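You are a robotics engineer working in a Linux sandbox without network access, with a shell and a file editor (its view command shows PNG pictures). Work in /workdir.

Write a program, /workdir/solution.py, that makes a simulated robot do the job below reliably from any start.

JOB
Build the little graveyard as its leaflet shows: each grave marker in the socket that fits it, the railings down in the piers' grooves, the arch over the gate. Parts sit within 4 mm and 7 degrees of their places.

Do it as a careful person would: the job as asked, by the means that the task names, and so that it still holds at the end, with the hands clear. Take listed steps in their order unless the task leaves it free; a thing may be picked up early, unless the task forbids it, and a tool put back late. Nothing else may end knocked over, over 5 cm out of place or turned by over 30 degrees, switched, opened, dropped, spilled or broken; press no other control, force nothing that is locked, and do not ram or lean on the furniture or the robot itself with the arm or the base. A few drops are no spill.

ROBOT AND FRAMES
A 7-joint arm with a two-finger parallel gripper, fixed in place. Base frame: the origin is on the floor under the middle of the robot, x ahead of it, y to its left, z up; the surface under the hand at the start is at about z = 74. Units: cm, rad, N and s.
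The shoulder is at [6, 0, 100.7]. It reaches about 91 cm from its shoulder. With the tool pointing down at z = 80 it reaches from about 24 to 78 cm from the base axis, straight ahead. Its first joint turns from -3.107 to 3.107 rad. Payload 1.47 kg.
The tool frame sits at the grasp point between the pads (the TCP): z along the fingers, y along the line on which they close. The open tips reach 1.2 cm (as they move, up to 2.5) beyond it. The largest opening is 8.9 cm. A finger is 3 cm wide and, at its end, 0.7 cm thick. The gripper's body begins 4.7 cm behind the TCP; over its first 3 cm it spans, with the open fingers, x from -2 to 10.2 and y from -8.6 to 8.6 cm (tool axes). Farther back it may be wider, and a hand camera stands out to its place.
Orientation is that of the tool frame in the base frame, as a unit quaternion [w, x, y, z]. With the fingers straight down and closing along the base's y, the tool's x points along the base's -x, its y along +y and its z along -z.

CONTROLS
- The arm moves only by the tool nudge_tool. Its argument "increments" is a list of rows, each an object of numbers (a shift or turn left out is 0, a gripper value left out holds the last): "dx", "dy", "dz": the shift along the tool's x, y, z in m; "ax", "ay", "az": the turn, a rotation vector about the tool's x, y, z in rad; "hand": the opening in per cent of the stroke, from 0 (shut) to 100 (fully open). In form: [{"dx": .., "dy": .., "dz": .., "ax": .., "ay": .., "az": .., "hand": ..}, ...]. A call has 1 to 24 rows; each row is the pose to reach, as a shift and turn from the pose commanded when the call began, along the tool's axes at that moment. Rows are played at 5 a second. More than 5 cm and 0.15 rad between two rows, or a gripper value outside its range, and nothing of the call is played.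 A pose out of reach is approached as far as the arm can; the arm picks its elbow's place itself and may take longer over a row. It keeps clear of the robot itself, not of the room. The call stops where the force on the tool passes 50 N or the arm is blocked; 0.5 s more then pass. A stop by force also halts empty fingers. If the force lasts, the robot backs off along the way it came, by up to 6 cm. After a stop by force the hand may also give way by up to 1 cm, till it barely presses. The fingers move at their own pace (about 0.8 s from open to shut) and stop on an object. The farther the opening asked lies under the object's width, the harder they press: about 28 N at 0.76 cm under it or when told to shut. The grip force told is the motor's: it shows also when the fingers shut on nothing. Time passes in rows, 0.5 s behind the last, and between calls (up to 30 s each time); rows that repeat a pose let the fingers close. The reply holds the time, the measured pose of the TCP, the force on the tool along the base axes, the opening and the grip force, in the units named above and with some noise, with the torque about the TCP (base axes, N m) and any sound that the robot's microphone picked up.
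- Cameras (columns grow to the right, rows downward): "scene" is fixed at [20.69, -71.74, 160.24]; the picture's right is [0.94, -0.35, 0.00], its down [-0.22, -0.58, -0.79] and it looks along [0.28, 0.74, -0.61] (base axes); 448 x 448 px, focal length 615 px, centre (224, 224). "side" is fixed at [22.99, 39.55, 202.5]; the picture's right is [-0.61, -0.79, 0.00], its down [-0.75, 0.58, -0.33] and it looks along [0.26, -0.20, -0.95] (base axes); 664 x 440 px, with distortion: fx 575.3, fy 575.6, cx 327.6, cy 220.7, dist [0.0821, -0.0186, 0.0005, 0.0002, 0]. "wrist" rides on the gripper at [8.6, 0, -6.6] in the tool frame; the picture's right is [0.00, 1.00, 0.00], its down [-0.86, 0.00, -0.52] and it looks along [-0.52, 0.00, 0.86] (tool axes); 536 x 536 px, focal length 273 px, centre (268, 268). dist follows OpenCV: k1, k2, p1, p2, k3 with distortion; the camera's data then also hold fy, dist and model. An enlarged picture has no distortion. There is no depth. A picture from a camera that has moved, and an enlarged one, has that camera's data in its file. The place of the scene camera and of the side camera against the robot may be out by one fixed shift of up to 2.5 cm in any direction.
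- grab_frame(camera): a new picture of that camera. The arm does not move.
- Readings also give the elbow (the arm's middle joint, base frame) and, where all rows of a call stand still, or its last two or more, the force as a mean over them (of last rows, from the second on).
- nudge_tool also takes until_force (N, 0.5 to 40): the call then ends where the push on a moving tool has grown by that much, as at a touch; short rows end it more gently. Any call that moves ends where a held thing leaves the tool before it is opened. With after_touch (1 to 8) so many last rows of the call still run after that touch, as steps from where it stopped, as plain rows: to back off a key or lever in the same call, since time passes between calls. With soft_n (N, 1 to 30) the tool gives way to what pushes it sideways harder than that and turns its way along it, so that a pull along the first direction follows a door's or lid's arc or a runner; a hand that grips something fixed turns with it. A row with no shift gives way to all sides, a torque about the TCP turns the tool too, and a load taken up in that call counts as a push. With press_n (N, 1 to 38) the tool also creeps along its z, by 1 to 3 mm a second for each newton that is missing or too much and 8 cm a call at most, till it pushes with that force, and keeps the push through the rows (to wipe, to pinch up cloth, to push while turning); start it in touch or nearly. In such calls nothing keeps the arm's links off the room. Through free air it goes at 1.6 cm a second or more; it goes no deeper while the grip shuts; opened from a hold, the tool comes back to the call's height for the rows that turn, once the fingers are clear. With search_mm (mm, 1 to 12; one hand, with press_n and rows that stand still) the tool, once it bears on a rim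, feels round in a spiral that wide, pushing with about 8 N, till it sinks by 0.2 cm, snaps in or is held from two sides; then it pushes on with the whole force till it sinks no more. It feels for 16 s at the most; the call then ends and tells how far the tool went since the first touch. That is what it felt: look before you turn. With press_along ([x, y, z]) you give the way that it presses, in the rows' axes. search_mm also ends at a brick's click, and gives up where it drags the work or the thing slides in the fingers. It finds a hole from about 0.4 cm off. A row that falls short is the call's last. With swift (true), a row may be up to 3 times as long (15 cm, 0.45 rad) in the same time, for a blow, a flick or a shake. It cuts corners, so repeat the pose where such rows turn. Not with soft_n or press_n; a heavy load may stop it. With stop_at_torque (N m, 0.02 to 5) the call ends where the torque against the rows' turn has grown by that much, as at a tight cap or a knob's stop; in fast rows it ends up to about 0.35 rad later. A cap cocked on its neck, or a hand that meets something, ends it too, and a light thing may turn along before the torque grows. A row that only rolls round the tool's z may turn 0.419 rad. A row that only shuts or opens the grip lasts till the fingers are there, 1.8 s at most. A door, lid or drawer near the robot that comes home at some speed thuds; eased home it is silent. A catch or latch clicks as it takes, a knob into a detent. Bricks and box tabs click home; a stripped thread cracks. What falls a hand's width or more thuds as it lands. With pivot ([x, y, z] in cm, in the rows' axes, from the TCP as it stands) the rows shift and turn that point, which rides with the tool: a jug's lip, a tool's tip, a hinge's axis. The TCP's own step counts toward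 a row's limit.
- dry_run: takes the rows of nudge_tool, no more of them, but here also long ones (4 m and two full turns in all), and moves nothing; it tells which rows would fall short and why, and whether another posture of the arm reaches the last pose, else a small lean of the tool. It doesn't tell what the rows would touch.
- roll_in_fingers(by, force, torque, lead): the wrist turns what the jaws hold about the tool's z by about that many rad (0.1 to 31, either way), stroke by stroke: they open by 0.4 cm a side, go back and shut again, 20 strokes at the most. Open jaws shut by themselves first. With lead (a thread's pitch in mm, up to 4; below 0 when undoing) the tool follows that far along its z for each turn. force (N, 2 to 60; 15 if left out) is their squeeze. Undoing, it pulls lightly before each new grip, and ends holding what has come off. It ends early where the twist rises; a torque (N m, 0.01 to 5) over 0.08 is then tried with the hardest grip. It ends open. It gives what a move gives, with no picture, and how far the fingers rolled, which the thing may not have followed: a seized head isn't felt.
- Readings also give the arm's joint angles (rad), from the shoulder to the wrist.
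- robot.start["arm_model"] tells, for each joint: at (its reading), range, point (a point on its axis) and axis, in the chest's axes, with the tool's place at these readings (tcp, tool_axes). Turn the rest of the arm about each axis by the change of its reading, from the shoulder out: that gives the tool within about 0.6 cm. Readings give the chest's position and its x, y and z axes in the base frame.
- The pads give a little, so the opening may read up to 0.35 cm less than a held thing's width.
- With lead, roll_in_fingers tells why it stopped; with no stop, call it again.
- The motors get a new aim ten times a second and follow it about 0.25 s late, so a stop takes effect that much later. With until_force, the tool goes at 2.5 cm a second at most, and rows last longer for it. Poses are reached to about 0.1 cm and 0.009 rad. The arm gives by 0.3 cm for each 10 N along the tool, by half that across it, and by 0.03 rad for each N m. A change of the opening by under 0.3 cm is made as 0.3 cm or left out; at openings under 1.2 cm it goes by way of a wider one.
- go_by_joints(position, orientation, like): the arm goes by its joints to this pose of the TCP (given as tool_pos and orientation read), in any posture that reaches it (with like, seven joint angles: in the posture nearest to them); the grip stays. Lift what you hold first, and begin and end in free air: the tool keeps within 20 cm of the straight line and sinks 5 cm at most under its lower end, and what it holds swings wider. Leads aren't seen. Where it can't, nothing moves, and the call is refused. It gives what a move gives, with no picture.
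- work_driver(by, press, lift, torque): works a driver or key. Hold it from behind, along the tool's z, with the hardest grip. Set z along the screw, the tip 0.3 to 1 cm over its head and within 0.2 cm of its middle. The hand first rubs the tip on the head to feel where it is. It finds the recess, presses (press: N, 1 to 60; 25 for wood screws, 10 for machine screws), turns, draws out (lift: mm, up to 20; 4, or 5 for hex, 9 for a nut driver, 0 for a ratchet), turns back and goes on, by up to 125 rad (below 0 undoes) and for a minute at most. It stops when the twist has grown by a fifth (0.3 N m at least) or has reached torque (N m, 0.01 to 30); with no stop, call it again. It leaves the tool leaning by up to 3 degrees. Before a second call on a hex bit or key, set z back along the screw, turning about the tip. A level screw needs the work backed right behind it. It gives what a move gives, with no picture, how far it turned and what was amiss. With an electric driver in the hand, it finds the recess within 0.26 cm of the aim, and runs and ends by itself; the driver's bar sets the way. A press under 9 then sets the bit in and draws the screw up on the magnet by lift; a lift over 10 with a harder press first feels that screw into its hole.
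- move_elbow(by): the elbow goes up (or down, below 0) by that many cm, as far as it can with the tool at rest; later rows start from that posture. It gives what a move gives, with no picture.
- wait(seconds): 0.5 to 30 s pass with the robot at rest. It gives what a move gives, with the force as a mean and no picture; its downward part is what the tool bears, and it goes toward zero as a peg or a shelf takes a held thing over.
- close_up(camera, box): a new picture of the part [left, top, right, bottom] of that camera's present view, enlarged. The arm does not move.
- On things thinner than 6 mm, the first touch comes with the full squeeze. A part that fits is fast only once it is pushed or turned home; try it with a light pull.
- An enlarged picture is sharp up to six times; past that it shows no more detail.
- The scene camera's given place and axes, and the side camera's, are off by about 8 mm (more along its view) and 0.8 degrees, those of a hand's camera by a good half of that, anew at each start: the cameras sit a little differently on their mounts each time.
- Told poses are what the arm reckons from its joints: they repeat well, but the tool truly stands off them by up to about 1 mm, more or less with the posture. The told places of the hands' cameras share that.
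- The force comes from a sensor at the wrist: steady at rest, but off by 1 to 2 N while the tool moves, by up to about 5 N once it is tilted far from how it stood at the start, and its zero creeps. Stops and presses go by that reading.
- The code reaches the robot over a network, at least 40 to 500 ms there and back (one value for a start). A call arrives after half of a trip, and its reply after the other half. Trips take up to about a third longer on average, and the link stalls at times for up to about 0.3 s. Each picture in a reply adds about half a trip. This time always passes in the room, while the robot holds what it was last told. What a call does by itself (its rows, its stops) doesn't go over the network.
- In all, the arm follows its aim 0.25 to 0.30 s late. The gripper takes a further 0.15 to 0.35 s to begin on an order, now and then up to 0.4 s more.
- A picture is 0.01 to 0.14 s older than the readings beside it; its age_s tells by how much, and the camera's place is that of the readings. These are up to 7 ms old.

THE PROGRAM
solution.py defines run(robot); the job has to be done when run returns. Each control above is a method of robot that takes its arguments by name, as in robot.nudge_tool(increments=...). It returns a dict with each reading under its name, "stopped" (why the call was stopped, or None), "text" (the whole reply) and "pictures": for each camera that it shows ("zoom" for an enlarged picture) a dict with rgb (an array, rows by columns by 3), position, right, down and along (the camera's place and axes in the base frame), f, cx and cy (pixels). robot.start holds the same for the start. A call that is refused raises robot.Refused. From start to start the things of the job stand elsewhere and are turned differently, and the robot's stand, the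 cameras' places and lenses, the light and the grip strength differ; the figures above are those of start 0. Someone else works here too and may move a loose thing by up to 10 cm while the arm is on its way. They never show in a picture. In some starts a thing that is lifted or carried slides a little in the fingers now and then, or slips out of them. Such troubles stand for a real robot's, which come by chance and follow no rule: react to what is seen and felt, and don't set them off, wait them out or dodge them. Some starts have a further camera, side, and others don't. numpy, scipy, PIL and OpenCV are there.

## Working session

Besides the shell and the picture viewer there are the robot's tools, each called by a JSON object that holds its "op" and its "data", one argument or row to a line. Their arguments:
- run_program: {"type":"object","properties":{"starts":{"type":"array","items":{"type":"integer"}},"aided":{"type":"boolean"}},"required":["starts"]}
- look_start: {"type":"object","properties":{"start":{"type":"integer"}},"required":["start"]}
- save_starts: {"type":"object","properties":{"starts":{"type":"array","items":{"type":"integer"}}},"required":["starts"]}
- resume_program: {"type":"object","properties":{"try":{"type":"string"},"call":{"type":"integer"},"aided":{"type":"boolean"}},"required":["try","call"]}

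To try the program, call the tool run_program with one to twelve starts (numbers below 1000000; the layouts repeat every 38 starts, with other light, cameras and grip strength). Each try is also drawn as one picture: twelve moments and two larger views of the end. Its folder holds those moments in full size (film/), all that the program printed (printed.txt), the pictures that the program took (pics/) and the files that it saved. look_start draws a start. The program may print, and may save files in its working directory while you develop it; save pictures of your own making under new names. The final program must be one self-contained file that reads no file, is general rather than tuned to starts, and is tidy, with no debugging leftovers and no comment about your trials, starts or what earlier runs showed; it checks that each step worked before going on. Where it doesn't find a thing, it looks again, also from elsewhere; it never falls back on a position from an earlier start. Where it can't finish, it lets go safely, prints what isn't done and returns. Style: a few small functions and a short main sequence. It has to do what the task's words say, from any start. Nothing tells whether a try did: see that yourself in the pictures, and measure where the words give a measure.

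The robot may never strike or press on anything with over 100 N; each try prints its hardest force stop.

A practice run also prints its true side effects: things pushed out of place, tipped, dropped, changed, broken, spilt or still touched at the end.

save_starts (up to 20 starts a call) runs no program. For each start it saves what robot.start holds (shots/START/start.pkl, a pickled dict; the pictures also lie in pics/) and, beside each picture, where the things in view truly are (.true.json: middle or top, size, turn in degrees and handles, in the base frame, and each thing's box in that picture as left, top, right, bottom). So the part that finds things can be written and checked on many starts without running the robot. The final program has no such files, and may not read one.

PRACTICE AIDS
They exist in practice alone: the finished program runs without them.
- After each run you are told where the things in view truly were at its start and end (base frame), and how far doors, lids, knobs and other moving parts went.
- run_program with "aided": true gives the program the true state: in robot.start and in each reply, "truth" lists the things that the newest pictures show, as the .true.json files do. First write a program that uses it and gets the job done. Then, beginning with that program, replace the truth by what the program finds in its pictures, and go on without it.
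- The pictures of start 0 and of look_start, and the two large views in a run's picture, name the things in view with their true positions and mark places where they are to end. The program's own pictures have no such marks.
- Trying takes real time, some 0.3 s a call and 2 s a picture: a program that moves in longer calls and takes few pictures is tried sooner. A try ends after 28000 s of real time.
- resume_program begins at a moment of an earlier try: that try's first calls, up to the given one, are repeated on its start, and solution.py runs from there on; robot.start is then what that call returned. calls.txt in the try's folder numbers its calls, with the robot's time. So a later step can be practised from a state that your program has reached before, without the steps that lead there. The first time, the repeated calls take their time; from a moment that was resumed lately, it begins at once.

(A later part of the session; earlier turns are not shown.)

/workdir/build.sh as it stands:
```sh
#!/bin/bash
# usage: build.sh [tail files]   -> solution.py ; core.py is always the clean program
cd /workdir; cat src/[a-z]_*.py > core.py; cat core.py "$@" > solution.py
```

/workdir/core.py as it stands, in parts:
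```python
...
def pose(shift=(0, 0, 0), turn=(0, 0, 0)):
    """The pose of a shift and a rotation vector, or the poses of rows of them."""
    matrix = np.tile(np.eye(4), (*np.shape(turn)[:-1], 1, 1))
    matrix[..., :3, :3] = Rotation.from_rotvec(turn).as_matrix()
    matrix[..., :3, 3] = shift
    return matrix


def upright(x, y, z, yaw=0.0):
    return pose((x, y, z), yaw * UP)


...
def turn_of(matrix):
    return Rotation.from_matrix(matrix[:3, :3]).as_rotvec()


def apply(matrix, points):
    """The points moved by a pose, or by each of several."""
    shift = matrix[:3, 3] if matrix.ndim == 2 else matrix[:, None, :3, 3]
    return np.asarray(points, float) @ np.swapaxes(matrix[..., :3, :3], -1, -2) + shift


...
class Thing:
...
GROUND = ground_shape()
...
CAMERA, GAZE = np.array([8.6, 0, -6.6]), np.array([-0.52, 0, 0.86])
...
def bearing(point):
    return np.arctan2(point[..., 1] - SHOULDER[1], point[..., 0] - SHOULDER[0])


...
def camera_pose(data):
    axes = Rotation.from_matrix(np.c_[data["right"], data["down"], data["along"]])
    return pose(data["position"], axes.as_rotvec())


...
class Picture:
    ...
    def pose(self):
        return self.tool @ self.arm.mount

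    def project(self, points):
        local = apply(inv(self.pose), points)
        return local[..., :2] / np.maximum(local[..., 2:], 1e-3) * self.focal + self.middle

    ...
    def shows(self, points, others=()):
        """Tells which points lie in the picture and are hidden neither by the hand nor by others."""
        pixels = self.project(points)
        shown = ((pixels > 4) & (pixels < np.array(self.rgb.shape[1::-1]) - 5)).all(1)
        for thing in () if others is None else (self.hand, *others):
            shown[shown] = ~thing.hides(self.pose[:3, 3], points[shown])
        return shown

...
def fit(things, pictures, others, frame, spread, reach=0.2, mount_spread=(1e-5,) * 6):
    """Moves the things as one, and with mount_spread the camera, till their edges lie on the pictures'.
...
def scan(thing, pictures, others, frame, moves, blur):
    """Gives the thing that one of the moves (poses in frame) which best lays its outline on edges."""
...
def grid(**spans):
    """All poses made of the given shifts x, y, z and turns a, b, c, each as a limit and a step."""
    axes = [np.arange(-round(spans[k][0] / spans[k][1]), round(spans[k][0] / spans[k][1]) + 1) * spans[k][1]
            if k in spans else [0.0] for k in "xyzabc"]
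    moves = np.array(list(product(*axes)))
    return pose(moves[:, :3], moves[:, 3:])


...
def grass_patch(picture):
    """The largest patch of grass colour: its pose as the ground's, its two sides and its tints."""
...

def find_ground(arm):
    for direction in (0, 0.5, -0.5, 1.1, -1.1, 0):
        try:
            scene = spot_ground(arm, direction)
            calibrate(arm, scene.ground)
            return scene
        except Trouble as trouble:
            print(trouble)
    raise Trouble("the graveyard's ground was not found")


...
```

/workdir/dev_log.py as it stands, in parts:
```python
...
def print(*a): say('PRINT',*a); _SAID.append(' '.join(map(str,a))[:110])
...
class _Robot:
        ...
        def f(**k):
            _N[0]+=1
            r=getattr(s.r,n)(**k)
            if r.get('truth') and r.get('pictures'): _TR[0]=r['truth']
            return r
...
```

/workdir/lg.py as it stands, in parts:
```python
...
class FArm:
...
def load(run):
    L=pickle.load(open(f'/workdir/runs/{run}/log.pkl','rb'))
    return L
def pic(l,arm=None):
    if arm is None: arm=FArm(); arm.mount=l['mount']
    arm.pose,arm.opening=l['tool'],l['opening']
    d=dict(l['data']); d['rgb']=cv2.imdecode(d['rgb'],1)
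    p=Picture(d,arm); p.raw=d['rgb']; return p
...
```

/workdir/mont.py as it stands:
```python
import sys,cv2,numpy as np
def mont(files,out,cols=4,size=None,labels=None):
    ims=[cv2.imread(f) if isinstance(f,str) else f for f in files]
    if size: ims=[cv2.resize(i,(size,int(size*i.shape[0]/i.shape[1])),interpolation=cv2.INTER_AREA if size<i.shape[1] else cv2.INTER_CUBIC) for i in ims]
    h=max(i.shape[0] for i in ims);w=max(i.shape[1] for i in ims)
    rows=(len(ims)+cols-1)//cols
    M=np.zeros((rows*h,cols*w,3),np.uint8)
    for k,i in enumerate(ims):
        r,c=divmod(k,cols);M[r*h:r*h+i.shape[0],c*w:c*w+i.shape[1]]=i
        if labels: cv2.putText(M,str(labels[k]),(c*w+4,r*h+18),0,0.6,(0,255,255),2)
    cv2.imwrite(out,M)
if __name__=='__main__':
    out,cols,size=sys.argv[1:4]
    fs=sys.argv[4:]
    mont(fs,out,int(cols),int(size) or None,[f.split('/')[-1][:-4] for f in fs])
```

```bash
cd /workdir && cp -r src src_bak3 && cat lg.py t30.py t31.py && ls runs | tail -40 && head -40 runs/016_start36/log.txt
```

```text
import pickle,cv2,numpy as np
import core
from core import *
np.set_printoptions(suppress=True,linewidth=170)
class FArm:
    def __init__(s): s.mount=None
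def load(run):
    L=pickle.load(open(f'/workdir/runs/{run}/log.pkl','rb'))
    return L
def pic(l,arm=None):
    if arm is None: arm=FArm(); arm.mount=l['mount']
    arm.pose,arm.opening=l['tool'],l['opening']
    d=dict(l['data']); d['rgb']=cv2.imdecode(d['rgb'],1)
    p=Picture(d,arm); p.raw=d['rgb']; return p
def view(p,things=(),others=(),gamma=1.,k=2,r=1.):
    im=(255*(p.raw[...,::-1]/255.)**gamma).astype(np.uint8)
    im=cv2.resize(im,None,fx=k,fy=k,interpolation=cv2.INTER_CUBIC)
    for t in things:
        pts,_=p.outline(t,others)
        for u,v in (p.project(pts)+.5)*k-.5: cv2.circle(im,(int(u*16),int(v*16)),int(16*r),(0,0,255),-1,cv2.LINE_AA,4)
    return im
from lg import *
import glob
for f in sorted(glob.glob('runs/01[45]_*/log.pkl')):
    run=f.split('/')[1]; L=load(run)
    l=[l for l in L if 'scene' in l][0]; g=l['scene'][0]
    t=[t for t in l['truth'] or [] if t['name']=='graveyard ground'] or [t for m in L for t in m['truth'] or [] if t['name']=='graveyard ground']
    c=np.array(t[0]['centre']); m0=L[0]['mount']
    print(run,(g[:3,3]-[c[0],c[1],77.1]).round(2),'mount',l['mount'][:3,3].round(2),'given',m0[:3,3].round(2),np.degrees(turn_of(inv(m0)@l['mount'])).round(2))
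from lg import *
from mont import mont
import sys
L=load(sys.argv[1]); l=[l for l in L if 'scene' in l][0]; g=l['scene'][0]
arm=FArm(); arm.mount=l['mount']
mont([view(pic(m,arm),[Thing(GROUND,g)],k=1) for m in L[:8]],'v/a.png',4,450)
012_start1
012_start2
013_start10
013_start11
013_start12
013_start13
013_start14
013_start3
013_start4
013_start5
013_start6
013_start7
013_start8
013_start9
014_start11
014_start13
014_start14
014_start15
014_start16
014_start17
014_start6
014_start7
015_start20
015_start21
015_start22
015_start23
015_start24
015_start25
015_start26
015_start27
015_start28
015_start29
015_start30
015_start31
016_start19
016_start32
016_start33
016_start34
016_start35
016_start36
  t5 c2 unwind op 8.9 uf None -> [ 68.77   0.04 108.33] err [-0.01  0.04 -0.01] rot 0.3 F [-0.3  0.  -0.1] w 8.89 q3567 [-0.   0.   1.7 -0. ]  
  t8 c5 unwind op 8.9 uf None -> [ 65.71  -4.43 101.46] err [0.01 0.03 0.  ] rot 0.3 F [-0.1  0.2  0.1] w 8.89 q3567 [-0.   0.   1.4 -0. ]  
  t13 c7 calibrate op None uf None -> [55.91  4.58 98.5 ] err [-0.03 -0.01 -0.02] rot 0.3 F [ 0.  -0.1 -0.1] w 8.89 q3567 [ 0.2 -0.   1.2 -1.4]  
   fit p2 calibrate site share 0.97 d [ 0.05  0.05 -0.02] [-0.1 -0.4  0.2] at [56.07 -3.09 77.58] 
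  t17 c9 calibrate op None uf None -> [63.62 -4.03 98.52] err [-0.02 -0.03  0.  ] rot 0.3 F [-0.2 -0.2 -0.3] w 8.89 q3567 [-0.   0.   1.3 -0. ]  
   fit p3 calibrate site share 0.95 d [-0.05 -0.03 -0.06] [-0.3 -0.2  0.2] at [55.59 -3.4  77.54] 
  t22 c11 calibrate op None uf None -> [ 54.87 -11.46  98.52] err [ 0.04 -0.01  0.  ] rot 0.3 F [-0.1  0.1  0. ] w 8.89 q3567 [-0.2  0.   1.2  1.4]  
   fit p4 calibrate site share 0.94 d [-0.11  0.11 -0.07] [-0.  -0.   0.2] at [55.32 -2.94 77.53] 
  t24 c13 calibrate op None uf None -> [ 52.64 -11.23  89.56] err [0.03 0.01 0.03] rot 0.3 F [-0.3  0.2  0. ] w 8.89 q3567 [-0.3  0.5  0.8  1. ]  
   fit p5 calibrate site share 0.93 d [-0.05  0.19 -0.23] [ 0.  -0.1  0.4] at [55.2  -3.   77.37] 
  t28 c15 calibrate op None uf None -> [55.17 -3.73 92.17] err [-0.   -0.02  0.01] rot 0.1 F [-0.4 -0.1 -0.1] w 8.89 q3567 [-0.1  0.   0.6 -0. ]  
   fit p6 calibrate site share 0.97 d [-0.01 -0.11 -0.11] [-0.3 -0.4  0.3] at [55.51 -3.23 77.49] 
  t33 c17 calibrate op None uf None -> [55.81 -3.9  92.15] err [ 0.03 -0.01 -0.01] rot 0.3 F [-0.5  0.  -0.2] w 8.89 q3567 [-0.1  0.4  1.1 -1.9]  
   fit p7 calibrate site share 0.99 d [-0.11 -0.08 -0.11] [ 0.  -0.3  0.3] at [55.93 -3.13 77.49] 
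   fit p7 calibrate site share 0.72 d [ 0.03 -0.    0.05] [-0.  -0.   0.9] at [55.65 -3.02 77.23] 
   fit p7 calibrate site share 0.70 d [ 0.   -0.    0.03] [-0.  -0.   0.1] at [55.64 -3.02 77.26] 
  t36 c19 let_go op 8.9 uf None -> [55.81 -3.9  92.15] err [ 0.02 -0.01 -0.01] rot 0.2 F [-0.4  0.1 -0.3] w 8.89 q3567 [-0.1  0.4  1.1 -1.9]  
  t38 c20 let_go op None uf None -> [55.86 -4.84 95.2 ] err [ 0.04 -0.    0.05] rot 0.2 F [-0.5  0.3 -0.6] w 8.89 q3567 [-0.1  0.3  1.2 -1.9]  
== survey call 20 [13s]
  t42 c21 travel op 8.9 uf None -> [55.41 27.31 98.57] err [-0.12 -0.02  0.02] rot 0.3 F [-0.1  0.  -0.1] w 8.89 q3567 [ 0.2 -0.1  1.2 -1.3]  
  t46 c23 travel op 8.9 uf None -> [67.06 21.21 98.52] err [-0.04  0.   -0.03] rot 0.4 F [-0.3 -0.1  0.3] w 8.89 q3567 [-0.1  0.   1.4 -0. ]  
  t51 c25 travel op 8.9 uf None -> [61.74  9.23 98.54] err [-0.07 -0.   -0.01] rot 0.1 F [-0.7  0.1 -0.2] w 8.89 q3567 [-0.3  0.1  1.2  1.3]  
  t54 c27 travel op 8.9 uf None -> [ 58.78 -12.49  98.53] err [-0.01  0.04 -0.03] rot 0.2 F [-0.3  0.3  0.2] w 8.89 q3567 [-0.5  0.1  1.2  1.2]  
  t56 c29 travel op None uf None -> [ 58.72 -12.57  98.61] err [-0.07 -0.04  0.05] rot 0.2 F [-0.5 -0.1 -0.3] w 8.89 q3567 [-0.5  0.1  1.2  1.2]  
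  t60 c31 travel op 8.9 uf None -> [68.3  -3.53 98.52] err [ 0.07 -0.06 -0.04] rot 0.4 F [-0.4 -0.2 -0.2] w 8.89 q3567 [-0.2  0.1  1.4 -0.1]  
  t65 c33 travel op 8.9 uf None -> [59.89  6.59 98.53] err [ 0.04  0.   -0.03] rot 0.3 F [-0.3  0.  -0.1] w 8.89 q3567 [ 0.1 -0.   1.2 -1.3]  
  t68 c35 travel op 8.9 uf None -> [ 63.84 -15.51  98.59] err [ 0.04 -0.04  0.03] rot 0.2 F [-0.4  0.4  0.1] w 8.89 q3567 [-0.2  0.1  1.3 -1.4]  
  t73 c37 travel op 8.9 uf None -> [ 67.44 -27.67  98.52] err [-0.02 -0.06 -0.04] rot 0.2 F [-0.1  0.3 -0.1] w 8.89 q3567 [-0.4  0.3  1.6 -0.1]  
  t75 c39 travel op None uf None -> [ 67.51 -27.59  98.53] err [ 0.05  0.02 -0.03] rot 0.3 F [-0.2  0.7  0.2] w 8.89 q3567 [-0.4  0.3  1.6 -0.1]  
  t79 c41 travel op 8.9 uf None -> [ 55.93 -32.86  98.54] err [-0.02  0.08 -0.02] rot 0.2 F [-0.6  0.2  0.1] w 8.89 q3567 [-0.7  0.4  1.3  1.1]  
  t82 c43 travel op None uf None -> [ 55.89 -32.94  98.57] err [-0.06 -0.    0.01] rot 0.2 F [-0.6  0.2  0.2] w 8.89 q3567 [-0.6  0.3  1.3  1.2]  
   sift p16 search cross 0.45 at [ 40.  -11.8  77.9] | true-est [0.2  0.62 0.15] tilt 0 est 0.7 yaw -4
  t107 c45 travel op None uf None -> [ 34.6  -16.47  97.18] err [-0.08 -0.1   0.03] rot 0.4 F [-0.2  0.2  0.2] w 8.89 q3567 [-0.4 -0.2  1.2  2.1]  
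  t110 c47 travel op None uf None -> [ 34.7  -16.29  97.15] err [0.02 0.08 0.  ] rot 0.3 F [-0.3  0.2  0.1] w 8.89 q3567 [-0.2 -0.1  1.1  2. ]  
  t114 c49 travel op None uf None -> [ 43.61 -17.89  97.18] err [ 0.03 -0.05  0.03] rot 0.4 F [-0.2  0.1  0.4] w 8.89 q3567 [-0.4 -0.1  1.1  0.7]  
  t116 c51 travel op None uf None -> [ 43.6  -17.83  97.13] err [ 0.02  0.01 -0.02] rot 0.3 F [-0.3 -0.2 -0.1] w 8.89 q3567 [-0.4 -0.1  1.1  0.6]  
  t120 c53 travel op None uf None -> [46.51 -9.24 97.1 ] err [-0.03  0.08 -0.05] rot 0.1 F [-0.2 -0.1  0. ] w 8.89 q3567 [-0.4 -0.1  1.1 -0.5]  
  t122 c55 travel op None uf None -> [46.5  -9.44 97.21] err [-0.04 -0.12  0.06] rot 0.1 F [0.  0.3 0. ] w 8.89 q3567 [-0.4 -0.1  1.1 -0.5]  
  t126 c57 travel op None uf None -> [38.62 -5.   97.11] err [-0.03 -0.04 -0.04] rot 0.4 F [-0.3  0.2 -0.2] w 8.89 q3567 [-0.5 -0.3  1.2 -1.7]  
  t128 c59 travel op None uf None -> [38.7  -4.96 97.22] err [ 0.05 -0.    0.07] rot 0.2 F [-0.4  0.1 -0.3] w 8.89 q3567 [-0.3 -0.2  1.2 -1.8]  
```

```bash
cd /workdir && ./build.sh && cat > t32.py <<'EOF'
from lg import *
import sys
run=sys.argv[1]
L=load(run)
t=[t for m in L for t in m['truth'] or [] if t['name']=='graveyard ground']
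print(t[0] if t else None)
for l in L[:8]: print({k:(np.round(v,3) if k!='rgb' else None) for k,v in l['data'].items() if k in('f','cx','cy','age_s','position')}, l['t'])
l=[l for l in L if 'scene' in l][0]; g=l['scene'][0]
m0=L[0]['mount']
print(g.round(4), l['mount'][:3,3], m0[:3,3], np.degrees(turn_of(inv(m0)@l['mount'])))
for l in L[:8]:
    print((inv(l['tool'])@camera_pose(l['data']))[:3,3].round(3), np.degrees(turn_of(inv(m0)@inv(l['tool'])@camera_pose(l['data']))).round(3))
EOF
python t32.py 016_start36; python t32.py 016_start35
```

```text
{'name': 'graveyard ground', 'centre': [55.8, -3.0, 76.2], 'size': [26.0, 16.0, 2.6], 'yaw': -90.0, 'tilt': 0, 'foot_top_z': [74.9, 77.5]}
{'position': array([ 77.61,   0.06, 115.07]), 'f': np.float64(332.9), 'cx': np.float64(268.0), 'cy': np.float64(326.5), 'age_s': np.float64(0.033)} 4.7
{'position': array([ 74.51,  -5.09, 108.22]), 'f': np.float64(332.9), 'cx': np.float64(268.0), 'cy': np.float64(326.5), 'age_s': np.float64(0.049)} 7.8
{'position': array([ 56.39,  13.17, 105.23]), 'f': np.float64(653.8), 'cx': np.float64(287.1), 'cy': np.float64(330.2), 'age_s': np.float64(0.017)} 12.8
{'position': array([ 72.46,  -4.66, 105.3 ]), 'f': np.float64(546.5), 'cx': np.float64(278.0), 'cy': np.float64(296.0), 'age_s': np.float64(0.025)} 17.2
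{'position': array([ 54.23, -20.09, 105.26]), 'f': np.float64(639.5), 'cx': np.float64(297.3), 'cy': np.float64(330.0), 'age_s': np.float64(0.047)} 21.7
{'position': array([ 50.94, -21.38,  93.27]), 'f': np.float64(470.9), 'cx': np.float64(296.4), 'cy': np.float64(372.3), 'age_s': np.float64(0.029)} 23.9
{'position': array([ 61.63,  -4.38, 101.17]), 'f': np.float64(432.0), 'cx': np.float64(276.7), 'cy': np.float64(287.8), 'age_s': np.float64(0.04)} 28.5
{'position': array([ 56.45,   2.34, 101.15]), 'f': np.float64(456.2), 'cx': np.float64(280.5), 'cy': np.float64(307.2), 'age_s': np.float64(0.027)} 33.1
[[ 0.0292  0.9996  0.0001 55.6439]
 [-0.9996  0.0292  0.     -3.0211]
 [ 0.     -0.0001  1.     77.2554]
 [ 0.      0.      0.      1.    ]] [ 8.45009515 -0.23602511 -6.50322669] [ 8.45671637 -0.04651657 -6.73666717] [ 0.11543323 -0.26630443 -0.86853928]
[ 8.826  0.042 -6.758] [ 0.217 -0.223  0.051]
[ 8.853  0.016 -6.723] [ 0.085 -0.144  0.026]
[ 8.603  0.178 -6.728] [ 0.085 -0.061  0.02 ]
[ 8.89   0.022 -6.744] [ 0.113 -0.145  0.029]
[ 8.66  -0.208 -6.729] [ 0.078 -0.099 -0.018]
[ 8.607 -0.215 -6.749] [ 0.033 -0.197  0.015]
[ 8.864  0.028 -6.677] [ 0.159 -0.174 -0.058]
[ 8.656  0.242 -6.735] [ 0.05  -0.087  0.002]
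{'name': 'graveyard ground', 'centre': [55.8, -3.0, 76.2], 'size': [26.0, 16.0, 2.6], 'yaw': -90.0, 'tilt': 0, 'foot_top_z': [74.9, 77.5]}
{'position': array([ 77.33,  -0.03, 115.  ]), 'f': np.float64(332.9), 'cx': np.float64(268.0), 'cy': np.float64(326.5), 'age_s': np.float64(0.029)} 5.1
{'position': array([ 74.51,  -3.22, 108.15]), 'f': np.float64(332.9), 'cx': np.float64(268.0), 'cy': np.float64(326.5), 'age_s': np.float64(0.031)} 8.0
{'position': array([ 55.2 ,  14.37, 103.8 ]), 'f': np.float64(674.9), 'cx': np.float64(276.6), 'cy': np.float64(321.1), 'age_s': np.float64(0.018)} 13.0
{'position': array([ 71.51,  -3.16, 103.73]), 'f': np.float64(548.5), 'cx': np.float64(275.0), 'cy': np.float64(291.1), 'age_s': np.float64(0.043)} 17.3
{'position': array([ 53.54, -18.92, 103.72]), 'f': np.float64(650.9), 'cx': np.float64(297.8), 'cy': np.float64(326.4), 'age_s': np.float64(0.037)} 21.5
{'position': array([ 50.22, -20.3 ,  91.74]), 'f': np.float64(474.0), 'cx': np.float64(287.9), 'cy': np.float64(359.1), 'age_s': np.float64(0.026)} 23.6
{'position': array([60.68, -2.96, 99.58]), 'f': np.float64(433.3), 'cx': np.float64(274.3), 'cy': np.float64(280.7), 'age_s': np.float64(0.04)} 28.0
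{'position': array([55.15,  3.56, 99.6 ]), 'f': np.float64(467.9), 'cx': np.float64(275.7), 'cy': np.float64(299.7), 'age_s': np.float64(0.018)} 32.5
[[ 0.0001  1.      0.     55.8053]
 [-1.      0.0001  0.     -2.9167]
 [ 0.     -0.      1.     77.0178]
 [ 0.      0.      0.      1.    ]] [ 9.26398211  0.44454235 -7.53634225] [ 8.8   0.05 -6.74] [0.38581535 0.11314985 0.22918347]
[ 8.49  -0.077 -6.691] [-0.052 -0.03   0.041]
[ 8.48  -0.054 -6.694] [ 0.007 -0.028 -0.008]
[ 8.688 -0.176 -6.727] [ 0.01  -0.04   0.106]
[ 8.436 -0.018 -6.727] [0.082 0.009 0.009]
[ 8.59   0.161 -6.716] [ 0.1   -0.043  0.005]
[ 8.541  0.134 -6.759] [ 0.034 -0.022  0.017]
[ 8.502 -0.049 -6.743] [-0.032 -0.106 -0.034]
[ 8.713 -0.154 -6.696] [ 0.058 -0.055 -0.018]
```

```bash
cd /workdir && cat > t33.py <<'EOF'
from lg import *
from scipy.optimize import least_squares
import glob,sys
def cal(L,mode):
    arm=FArm(); arm.mount=L[0]['mount']
    V=[l for l in L if l['who'][0:2]==['calibrate','find_ground'] or 'calibrate' in l['who'][:2]][:6]
    ground=Thing(GROUND,None)
    first=V[0]['fits'][0]
    # the ground before the calibration
    p=pic(L[1],arm); place,sides,grass=grass_patch(p)
    ways = [Thing(GROUND, place @ upright(0, 0, 0, yaw)) for yaw in (0, np.pi)]
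    moves = grid(x=(1, 0.1), y=(1, 0.1), z=(2, 0.5), c=(0.03, 0.015))
    ground=max(ways, key=lambda way: scan(way, [p], [], place, moves, 0.1))
    pictures,seen,sh=[],[],[]
    for l in V:
        picture,copy=pic(l,arm),replace(ground)
        scan(copy, [picture], [], ground.pose, grid(x=(2.8, 0.2), y=(2.8, 0.2), z=(1.2, 0.4)), 0.15)
        sh.append(fit([copy], [picture], [], ground.pose, (1, 1, 1, 0.01, 0.01, 0.03), 0.4))
        pictures.append(picture); seen.append(picture.project(copy.corners))
    start,mount=ground.pose,arm.mount
    spread=np.array((0.5,)*3+(0.01,)*3)
    def misses(change):
        ground.pose, arm.mount = start @ upright(*change[:4]), mount @ pose(change[4:7], change[7:])
        return np.r_[np.ravel([p.project(ground.corners) for p in pictures]) - np.ravel(seen), change[4:] / spread]
    r=misses(least_squares(misses,np.zeros(10)).x)
    out=[]
    def rep(s): out.append(f"{s:.2f} {(ground.pose[:3,3]-[c[0],c[1],77.1]).round(2)} yaw {np.degrees(np.arctan2(ground.pose[1,0],ground.pose[0,0]))+90:.2f}")
    t=[t for m in L for t in m['truth'] or [] if t['name']=='graveyard ground']; c=t[0]['centre']
    rep(r[:-6].std())
    for reach in (0.2,):
        rep(fit([ground], pictures, [], ground.pose, (1, 1, 1, 1e-4, 1e-4, 0.05), reach, spread))
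    g=[l for l in L if 'scene' in l][0]['scene'][0]; ground.pose=g; rep(0)
    return f'{min(sh):.2f} | '+' | '.join(out)
runs=[f.split('/')[1] for f in sorted(glob.glob('runs/01[456]_*/log.pkl'))][::-1]
for run in runs[int(sys.argv[1])::2]:
    print(run,cal(load(run),0),flush=True)
EOF
export OMP_NUM_THREADS=1; (python t33.py 0 > o1.txt 2>&1 &) ; python t33.py 1 > o2.txt 2>&1; sleep 8; cat o1.txt o2.txt
```

```text
016_start36 0.93 | 0.95 [-0.15 -0.01  0.07] yaw 0.68 | 0.70 [-0.15 -0.02  0.15] yaw 1.36 | 0.00 [-0.16 -0.02  0.16] yaw 1.67
016_start34 0.93 | 0.37 [ 0.04  0.1  -0.05] yaw 0.19 | 0.93 [ 0.04  0.1  -0.05] yaw 0.08 | 0.00 [ 0.04  0.1  -0.05] yaw 0.08
016_start32 0.90 | 0.31 [-0.03 -0.04 -0.01] yaw -0.06 | 0.95 [-0.03 -0.05 -0.01] yaw 0.06 | 0.00 [-0.03 -0.05 -0.01] yaw 0.06
015_start31 0.94 | 0.47 [-0.    0.04 -0.06] yaw -0.02 | 0.90 [ 0.    0.04 -0.08] yaw -0.01 | 0.00 [ 0.    0.04 -0.08] yaw -0.01
015_start29 0.93 | 0.49 [ 0.02  0.03 -0.1 ] yaw 0.05 | 0.94 [ 0.02  0.03 -0.11] yaw 0.00 | 0.00 [ 0.02  0.03 -0.11] yaw 0.00
015_start27 0.93 | 0.43 [0.01 0.   0.05] yaw 0.11 | 0.94 [0.02 0.01 0.  ] yaw 0.02 | 0.00 [0.02 0.01 0.  ] yaw 0.02
015_start25 0.92 | 0.36 [-0.01  0.04  0.08] yaw -0.04 | 0.92 [-0.    0.04  0.07] yaw -0.03 | 0.00 [-0.    0.04  0.07] yaw -0.03
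015_start23 0.93 | 0.26 [-0.05 -0.01  0.06] yaw 0.01 | 0.95 [-0.05 -0.01  0.04] yaw -0.03 | 0.00 [-0.05 -0.01  0.04] yaw -0.03
015_start21 0.93 | 0.34 [-0.02  0.01  0.04] yaw 0.14 | 0.94 [-0.02  0.01  0.04] yaw -0.02 | 0.00 [-0.02  0.01  0.04] yaw -0.02
014_start7 0.95 | 0.36 [ 0.01 -0.01  0.04] yaw 0.08 | 0.95 [ 0.01 -0.02  0.05] yaw 0.34 | 0.00 [ 0.01 -0.02  0.03] yaw 0.28
014_start17 0.93 | 0.30 [ 0.05  0.04 -0.05] yaw -0.30 | 0.94 [ 0.05  0.04 -0.06] yaw -0.35 | 0.00 [ 0.05  0.04 -0.06] yaw -0.29
014_start15 0.94 | 0.35 [-0.03  0.07  0.01] yaw -0.14 | 0.96 [-0.03  0.06  0.01] yaw -0.16 | 0.00 [-0.03  0.07 -0.01] yaw -0.19
014_start13 0.91 | 0.51 [-0.06  0.07  0.03] yaw 0.23 | 0.90 [-0.05  0.06  0.04] yaw 0.28 | 0.00 [-0.05  0.06  0.03] yaw 0.35
016_start35 0.93 | 0.42 [ 0.    0.08 -0.06] yaw 0.03 | 0.91 [ 0.01  0.08 -0.08] yaw 0.01 | 0.00 [ 0.01  0.08 -0.08] yaw 0.01
016_start33 0.93 | 0.40 [ 0.01 -0.02 -0.06] yaw -0.21 | 0.93 [ 0.01 -0.02 -0.06] yaw -0.17 | 0.00 [ 0.01 -0.02 -0.06] yaw -0.17
016_start19 0.92 | 0.36 [ 0.02  0.03 -0.12] yaw -0.11 | 0.93 [ 0.02  0.02 -0.13] yaw -0.20 | 0.00 [ 0.02  0.02 -0.13] yaw -0.20
015_start30 0.95 | 0.26 [ 0.11 -0.08  0.17] yaw -0.08 | 0.96 [ 0.11 -0.08  0.16] yaw -0.15 | 0.00 [ 0.11 -0.08  0.16] yaw -0.15
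015_start28 0.94 | 0.31 [-0.06  0.1  -0.06] yaw 0.25 | 0.96 [-0.06  0.1  -0.06] yaw 0.21 | 0.00 [-0.06  0.1  -0.06] yaw 0.21
015_start26 0.86 | 0.28 [ 0.02  0.04 -0.08] yaw 0.03 | 0.92 [ 0.02  0.04 -0.09] yaw 0.19 | 0.00 [ 0.02  0.04 -0.09] yaw 0.19
015_start24 0.92 | 0.28 [-0.02 -0.03 -0.01] yaw 0.18 | 0.94 [-0.02 -0.03 -0.01] yaw 0.29 | 0.00 [-0.02 -0.03 -0.01] yaw 0.29
015_start22 0.94 | 0.55 [-0.02  0.06 -0.03] yaw -0.26 | 0.87 [-0.03  0.05 -0.03] yaw -0.43 | 0.00 [-0.03  0.05 -0.03] yaw -0.44
015_start20 0.94 | 0.33 [ 0.01  0.01 -0.03] yaw 0.34 | 0.96 [ 0.01  0.01 -0.03] yaw 0.38 | 0.00 [ 0.01  0.01 -0.03] yaw 0.38
014_start6 0.91 | 0.26 [-0.04  0.02  0.04] yaw 0.39 | 0.96 [-0.04  0.02  0.02] yaw 0.33 | 0.00 [-0.04  0.02  0.03] yaw 0.34
014_start16 0.93 | 0.49 [-0.06 -0.01 -0.07] yaw -0.11 | 0.92 [-0.05 -0.01 -0.09] yaw 0.01 | 0.00 [-0.05 -0.01 -0.09] yaw 0.02
014_start14 0.92 | 0.27 [-0.03  0.12 -0.01] yaw -0.05 | 0.94 [-0.03  0.11 -0.  ] yaw -0.11 | 0.00 [-0.03  0.11 -0.  ] yaw -0.06
014_start11 0.93 | 0.33 [ 0.01 -0.   -0.01] yaw 0.09 | 0.95 [ 0.01 -0.   -0.02] yaw 0.04 | 0.00 [ 0.01 -0.   -0.03] yaw 0.08
```

```bash
cd /workdir && cat > t34.py <<'EOF'
from lg import *
import sys
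for run in sys.argv[1:]:
    L=load(run); print(run)
    t=[t for m in L for t in m['truth'] or [] if t['name']=='graveyard ground']; c=t[0]['centre']
    print(set(tuple(x['centre'])+(x['yaw'],) for x in t))
    m0=pose(CAMERA)@pose(turn=turn_of(L[0]['mount']))
    for i,l in enumerate(L[:17]):
        arm=FArm(); arm.mount=m0
        p=pic(l,arm); g=Thing(GROUND,upright(c[0],c[1],77.1,-np.pi/2)); g0=g.pose
        scan(g,[p],[],g0,grid(x=(1.4, 0.2), y=(1.4, 0.2), z=(1.2, 0.4),c=(.02,.01)),.15)
        s=fit([g],[p],[],g.pose,(1,1,1,.02,.02,.03),.4)
        s=fit([g],[p],[],g.pose,(1,1,1,.02,.02,.03),.15)
        # apparent ground centre, in tool frame
        d=(inv(l['tool'])@g.pose)[:3,3]-(inv(l['tool'])@g0)[:3,3]
        R=turn_of(inv(l['tool'])@g.pose@inv(g0)@l['tool'])
        print(i,f'{s:.2f}','tool-frame shift',d.round(2),'rot',np.degrees(R).round(2),'base',(g.pose-g0)[:3,3].round(2),'at',(inv(l['tool'])@g0)[:3,3].round(0))
EOF
python t34.py 016_start36 016_start35 015_start22
```

```text
016_start36
{(55.9, -3.0, 76.2, -90.0), (55.8, -3.0, 76.2, -90.0)}
0 0.95 tool-frame shift [-0.03  0.63 -0.34] rot [-0.22 -0.54 -0.8 ] base [-0.03 -0.63  0.34] at [-13.   3.  31.]
1 0.95 tool-frame shift [-0.03  0.52 -0.27] rot [-0.17 -0.36 -0.9 ] base [-0.07 -0.52  0.27] at [-10.  -1.  24.]
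2 0.97 tool-frame shift [ 0.06  0.32 -0.34] rot [ 0.1  -0.4  -0.89] base [0.32 0.05 0.34] at [-8.  0. 21.]
3 0.95 tool-frame shift [-0.04  0.46 -0.3 ] rot [-0.24 -0.32 -0.93] base [-0.07 -0.46  0.3 ] at [-8. -1. 21.]
4 0.94 tool-frame shift [ 0.13  0.52 -0.29] rot [-0.05  0.03 -0.89] base [-0.53 -0.08  0.29] at [-9. -0. 21.]
5 0.93 tool-frame shift [ 0.1   0.59 -0.24] rot [-0.29 -0.06 -1.01] base [-0.63 -0.09  0.09] at [-4. -0. 15.]
6 0.97 tool-frame shift [-0.    0.29 -0.32] rot [-0.09 -0.26 -1.  ] base [-0.12 -0.29  0.3 ] at [-4. -0. 15.]
7 0.99 tool-frame shift [ 0.14  0.18 -0.28] rot [ 0.23 -0.37 -0.92] base [0.19 0.04 0.3 ] at [-4.  0. 15.]
8 0.97 tool-frame shift [-0.12  0.65 -0.48] rot [ 0.11 -0.47 -0.89] base [0.66 0.05 0.48] at [-29.  -8.  21.]
9 0.87 tool-frame shift [ 0.18  0.68 -0.44] rot [-0.34 -0.55 -0.68] base [ 0.4  -0.58  0.44] at [-19.  19.  21.]
10 0.97 tool-frame shift [ 0.28  0.29 -0.34] rot [ 0.07  0.18 -0.86] base [-0.16 -0.37  0.34] at [ 9. 10. 21.]
11 0.94 tool-frame shift [ 0.21  0.63 -0.29] rot [-0.34  0.16 -1.  ] base [-0.62 -0.22  0.29] at [-10.   3.  22.]
12 0.97 tool-frame shift [ 0.01  0.5  -0.32] rot [-0.24 -0.33 -0.81] base [-0.02 -0.5   0.32] at [-12.   0.  21.]
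13 0.98 tool-frame shift [-0.01  0.35 -0.35] rot [ 0.14 -0.47 -1.  ] base [ 0.35 -0.06  0.35] at [-10.  -3.  21.]
14 0.97 tool-frame shift [-0.17  0.1  -0.25] rot [ 0.09 -0.48 -0.95] base [ 0.01 -0.2   0.25] at [  7. -13.  22.]
15 0.88 tool-frame shift [-0.31  0.59 -0.27] rot [-0.13 -0.42 -0.8 ] base [-0.53 -0.41  0.27] at [-21. -18.  21.]
16 0.91 tool-frame shift [ 0.21  0.88 -0.28] rot [-0.17 -0.04 -0.84] base [-0.9   0.11  0.28] at [-28.  11.  21.]
016_start35
{(55.8, -3.0, 76.2, -90.0)}
0 0.92 tool-frame shift [-0.87 -0.6   0.95] rot [ 0.36 -0.29 -0.1 ] base [-0.87  0.61 -0.94] at [-13.   3.  31.]
1 0.95 tool-frame shift [-0.88 -0.6   0.92] rot [ 0.25 -0.31 -0.13] base [-0.85  0.64 -0.92] at [-10.   1.  24.]
2 0.93 tool-frame shift [-0.77 -0.5   0.93] rot [ 0.2  -0.3  -0.23] base [-0.52 -0.76 -0.93] at [-9.  1. 20.]
3 0.93 tool-frame shift [-0.85 -0.61  0.92] rot [ 0.24 -0.31 -0.13] base [-0.82  0.65 -0.91] at [-7.  1. 20.]
4 0.93 tool-frame shift [-0.94 -0.49  0.89] rot [ 0.15 -0.37 -0.15] base [ 0.56  0.9  -0.88] at [-7. -1. 20.]
5 0.93 tool-frame shift [-0.85 -0.48  0.93] rot [ 0.13 -0.31 -0.12] base [ 0.7   1.03 -0.53] at [-4. -1. 13.]
6 0.95 tool-frame shift [-0.8  -0.54  0.92] rot [ 0.15 -0.13 -0.12] base [-0.46  0.58 -1.11] at [-3.  1. 13.]
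7 0.97 tool-frame shift [-0.75 -0.5   0.93] rot [ 0.13 -0.27 -0.12] base [-0.51 -0.44 -1.11] at [-4.  1. 13.]
8 0.96 tool-frame shift [-0.83 -0.51  0.88] rot [ 0.18 -0.26 -0.14] base [-0.28 -0.93 -0.88] at [-29.  -8.  21.]
9 0.77 tool-frame shift [-0.85 -0.52  0.97] rot [ 0.12 -0.4  -0.15] base [-0.97  0.21 -0.98] at [-19.  19.  21.]
10 0.93 tool-frame shift [-0.87 -0.59  1.  ] rot [ 0.25 -0.16 -0.15] base [ 0.21  1.03 -1.  ] at [ 9. 11. 21.]
11 0.92 tool-frame shift [-0.9  -0.51  0.89] rot [ 0.32 -0.33 -0.14] base [ 0.5   0.91 -0.89] at [-10.   3.  21.]
12 0.94 tool-frame shift [-0.87 -0.55  0.9 ] rot [ 0.17 -0.37 -0.22] base [-0.85  0.6  -0.89] at [-12.   0.  21.]
13 0.93 tool-frame shift [-0.79 -0.55  0.89] rot [ 0.22 -0.2  -0.11] base [-0.65 -0.72 -0.89] at [-10.  -3.  21.]
14 0.95 tool-frame shift [-0.79 -0.58  0.94] rot [ 0.24 -0.11 -0.19] base [-0.89 -0.42 -0.94] at [  7. -12.  21.]
15 0.87 tool-frame shift [-0.97 -0.57  0.83] rot [ 0.21 -0.43 -0.13] base [-0.64  0.92 -0.83] at [-21. -18.  21.]
16 0.70 tool-frame shift [-0.94 -0.44  0.87] rot [ 0.23 -0.35 -0.15] base [ 0.74  0.73 -0.87] at [-28.  10.  21.]
015_start22
{(55.8, -13.0, 76.2, -90.0)}
0 0.95 tool-frame shift [-0.59 -0.88  0.14] rot [ 0.55 -0.49  0.63] base [-0.59  0.88 -0.14] at [-13.  13.  31.]
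1 0.95 tool-frame shift [-0.39 -0.71  0.04] rot [ 0.49 -0.34  0.54] base [-0.22  0.79 -0.05] at [-9.  1. 24.]
2 0.96 tool-frame shift [-0.26 -0.76  0.03] rot [ 0.75 -0.21  0.69] base [-0.8  -0.1  -0.03] at [-9.  0. 21.]
3 0.96 tool-frame shift [-0.39 -0.71  0.02] rot [ 0.59 -0.39  0.66] base [-0.2   0.78 -0.02] at [-7.  1. 21.]
4 0.95 tool-frame shift [-0.37 -0.61  0.01] rot [ 0.43 -0.28  0.6 ] base [ 0.69  0.2  -0.  ] at [-7. -0. 21.]
5 0.94 tool-frame shift [-0.32 -0.58  0.06] rot [ 0.53 -0.28  0.62] base [0.64 0.15 0.12] at [-3. -0. 14.]
6 0.96 tool-frame shift [-0.33 -0.61  0.03] rot [ 0.57 -0.27  0.7 ] base [-0.16  0.67 -0.08] at [-3.  1. 14.]
7 0.96 tool-frame shift [-0.25 -0.57  0.03] rot [ 0.47 -0.22  0.64] base [-0.61 -0.11 -0.06] at [-5.  0. 14.]
8 0.95 tool-frame shift [-0.38 -0.94 -0.01] rot [ 0.51 -0.4   0.62] base [-0.91 -0.46  0.01] at [-30.  -5.  21.]
9 0.85 tool-frame shift [-0.59 -0.79  0.19] rot [ 0.4  -0.3   0.52] base [-0.71  0.69 -0.19] at [-16.  20.  21.]
10 0.96 tool-frame shift [-0.45 -0.45  0.16] rot [ 0.51 -0.22  0.72] base [ 0.34  0.54 -0.16] at [10.  8. 21.]
11 0.97 tool-frame shift [-0.44 -0.69  0.07] rot [ 0.52 -0.4   0.64] base [ 0.75  0.31 -0.07] at [-9.  3. 21.]
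12 0.94 tool-frame shift [-0.4  -0.77 -0.02] rot [ 0.57 -0.41  0.63] base [-0.21  0.84  0.01] at [-13.   1.  21.]
13 0.97 tool-frame shift [-0.27 -0.74 -0.06] rot [ 0.37 -0.21  0.76] base [-0.79 -0.03  0.06] at [-10.  -3.  21.]
14 0.99 tool-frame shift [-0.15 -0.6  -0.06] rot [ 0.63 -0.31  0.66] base [-0.57  0.24  0.06] at [  5. -15.  21.]
15 0.91 tool-frame shift [-0.22 -0.87 -0.16] rot [ 0.62 -0.36  0.63] base [0.28 0.85 0.16] at [-19. -16.  21.]
16 0.84 tool-frame shift [-0.39 -0.91 -0.09] rot [ 0.56 -0.02  0.36] base [ 0.98 -0.1   0.09] at [-27.  13.  21.]
```

```bash
cd /workdir && cat > t35.py <<'EOF'
# per-view ground fits, cached
from lg import *
import glob,sys
runs=[f.split('/')[1] for f in sorted(glob.glob('runs/01[456]_*/log.pkl'))][::-1]
out={}
for run in runs[int(sys.argv[1])::2]:
    L=load(run)
    t=[t for m in L for t in m['truth'] or [] if t['name']=='graveyard ground']; c=t[0]['centre']
    V=[]
    for i,l in enumerate(L[:17]):
        arm=FArm(); arm.mount=L[0]['mount']
        p=pic(l,arm); g=Thing(GROUND,upright(c[0],c[1],77.1,-np.pi/2)); g0=g.pose
        scan(g,[p],[],g0,grid(x=(1.6, 0.2), y=(1.6, 0.2), z=(1.2, 0.4),c=(.02,.01)),.15)
        s=fit([g],[p],[],g.pose,(1,1,1,.02,.02,.03),.4)
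        s=fit([g],[p],[],g.pose,(1,1,1,.02,.02,.03),.15)
        V.append(dict(tool=l['tool'],f=p.focal,mid=p.middle,rel=inv(p.pose)@g.pose,share=s,shown=p.shows(g.corners)))
    out[run]=(c,L[0]['mount'],V)
pickle.dump(out,open(f'v/cal{sys.argv[1]}.pkl','wb'))
EOF
export OMP_NUM_THREADS=1; (python t35.py 0 > o1.txt 2>&1 &) ; python t35.py 1 > o2.txt 2>&1; sleep 15; cat o1.txt o2.txt
cat > t36.py <<'EOF'
from lg import *
from scipy.optimize import least_squares
D={**pickle.load(open('v/cal0.pkl','rb')),**pickle.load(open('v/cal1.pkl','rb'))}
def solve(c,m0,V,use,bend):
    g0=upright(c[0],c[1],77.1,-np.pi/2)
    spread=np.array((0.5,)*3+(0.01,)*3+(bend,)*2)
    def res(x,v):
        g=g0@upright(*x[:4]); t=v['tool']; b=bearing(t[:3,3])
        B=upright(*t[:3,3],b); cam=B@pose(turn=(*x[10:12],0))@inv(B)@t@m0@pose(x[4:7],x[7:10])
        a=apply(inv(cam)@g,GROUND.corners); o=apply(v['rel'],GROUND.corners)
        return ((a[:,:2]/a[:,2:]-o[:,:2]/o[:,2:])*o[:,2:])[v['shown']].ravel()
    f=lambda x: np.r_[np.concatenate([res(x,V[i]) for i in use])/.06,x[4:]/spread]
    x=least_squares(f,np.zeros(12),x_scale=np.r_[1,1,1,.01,spread]).x
    return x,np.concatenate([res(x,V[i]) for i in use]).std(),np.concatenate([res(x,V[i]) for i in range(8,17) if V[i]['share']>.85]).std()
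for name,use,bend in (('6',range(2,8),1e-6),('6 bend',range(2,8),.003),('6+base',[*range(2,8),8,10,14,16],1e-6),('6+base bend',[*range(2,8),8,10,14,16],.003),('6+2 bend',[*range(2,8),10,14],.003),('8 bend',range(8),.003)):
    R=[]
    for run,(c,m0,V) in D.items():
        x,r,h=solve(c,m0,V,[i for i in use if V[i]['share']>.8],bend); R.append([*x[:3],np.degrees(x[3]),*np.degrees(x[10:]),r,h])
        if run=='016_start36': s36=np.array(R[-1])
    R=np.array(R); print(name,'rms',np.sqrt((R**2).mean(0)).round(3),'max',abs(R).max(0).round(3),'\n     36:',s36.round(3))
EOF
python t36.py
```

```text
6 rms [0.052 0.048 0.066 0.27  0.    0.    0.023 0.061] max [0.118 0.153 0.173 0.766 0.    0.    0.051 0.164] 
     36: [ 0.022 -0.153  0.055  0.766  0.     0.     0.051  0.164]
6 bend rms [0.049 0.048 0.071 0.278 0.067 0.073 0.02  0.059] max [0.105 0.184 0.198 0.847 0.296 0.183 0.035 0.149] 
     36: [-0.105 -0.184  0.038  0.847  0.296  0.121  0.035  0.149]
6+base rms [0.053 0.044 0.069 0.067 0.    0.    0.028 0.034] max [0.111 0.141 0.22  0.171 0.    0.    0.058 0.066] 
     36: [ 0.032 -0.141  0.077 -0.037  0.    -0.     0.058  0.066]
6+base bend rms [0.047 0.031 0.073 0.063 0.063 0.064 0.026 0.031] max [0.095 0.112 0.238 0.15  0.256 0.129 0.041 0.049] 
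     36: [-0.086 -0.112 -0.007  0.11   0.256 -0.045  0.041  0.049]
6+2 bend rms [0.049 0.045 0.071 0.092 0.066 0.075 0.022 0.039] max [0.107 0.172 0.2   0.207 0.285 0.176 0.04  0.056] 
     36: [-0.096 -0.172  0.034  0.153  0.285  0.092  0.04   0.056]
8 bend rms [0.048 0.049 0.068 0.179 0.075 0.064 0.023 0.045] max [0.112 0.165 0.199 0.426 0.32  0.131 0.04  0.077] 
     36: [-0.112 -0.165  0.016  0.426  0.32   0.084  0.04   0.077]
```

```bash
cd /workdir && grep -n "==\|PRINT" runs/016_start36/log.txt | cut -c1-200 | head -50
```

```text
19:== survey call 20 [13s]
177:== cross A [ 40.1 -11.2  78.2] tilt 0 w 1.0 d 1.0 tip 0.0 pick lean 0 roll 0.3 cam -0.0 put lean 0 roll -1.8 cam -0.0 goal [ 60.1 -10.7  77.3] call 217 [657s]
221:== headstone A [ 68.4 -33.3  78.2] tilt 1 w 1.2 d 1.0 tip 0.0 pick lean 1 roll 1.3 cam 0.0 put lean 0 roll -1.5 cam -0.0 goal [59.6  4.9 77.3] call 241 [687s]
326:PRINT the headstone does not go in
331:== survey call 293 [744s]
471:== headstone A [37.7 -3.5 77.5] tilt 0 w 1.2 d 1.0 tip 0.0 pick lean 0 roll -1.5 cam 0.0 put lean 0 roll -1.5 cam -0.0 goal [59.6  4.9 77.3] call 461 [1306s]
575:PRINT the headstone does not go in
580:== survey call 509 [1354s]
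754:== headstone A [37.6 -3.6 77.5] tilt 0 w 1.2 d 1.0 tip 0.0 pick lean 0 roll 1.6 cam -0.0 put lean 0 roll -1.5 cam -0.0 goal [59.6  4.9 77.3] call 699 [1921s]
767:PRINT a move was stopped: stopped in row 10: the held thing left the tool; the commanded pose is now the measured one
770:== survey call 712 [1938s]
859:== obelisk A [72.7 12.5 79.8] tilt 1 w 1.7 d 1.0 tip 0.0 pick lean 1 roll -0.9 cam 0.0 put lean 0 roll -0.6 cam -0.0 goal [59.8 -2.9 77.3] call 813 [2150s]
892:== headstone A [42.4 -7.4 74.8] tilt 90 w 3.6 d 0.35 tip 0.0 pick lean 30 roll 1.8 cam -0.5 put lean 60 roll 0.1 cam 0.9 goal [59.6  4.9 77.3] call 831 [2170s]
928:== tall pier A [59.9 25.5 80.4] tilt 0 w 2.0 d 1.0 tip 0.0 pick lean 0 roll 0.4 cam -0.0 put lean 0 roll 1.6 cam 0.0 goal [50.3  0.4 77.3] call 856 [2193s]
933:PRINT the tall pier is not where it was
936:== survey call 862 [2197s]
953:PRINT a move fell short
957:PRINT a move fell short
961:PRINT a move fell short
965:PRINT a move fell short
969:PRINT a move fell short
973:PRINT a move fell short
977:PRINT a move fell short
981:PRINT a move fell short
985:PRINT a move fell short
989:== survey call 919 [2222s]
1007:PRINT a move fell short
1011:PRINT Not done: these parts are not in place: cross, obelisk, headstone
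```

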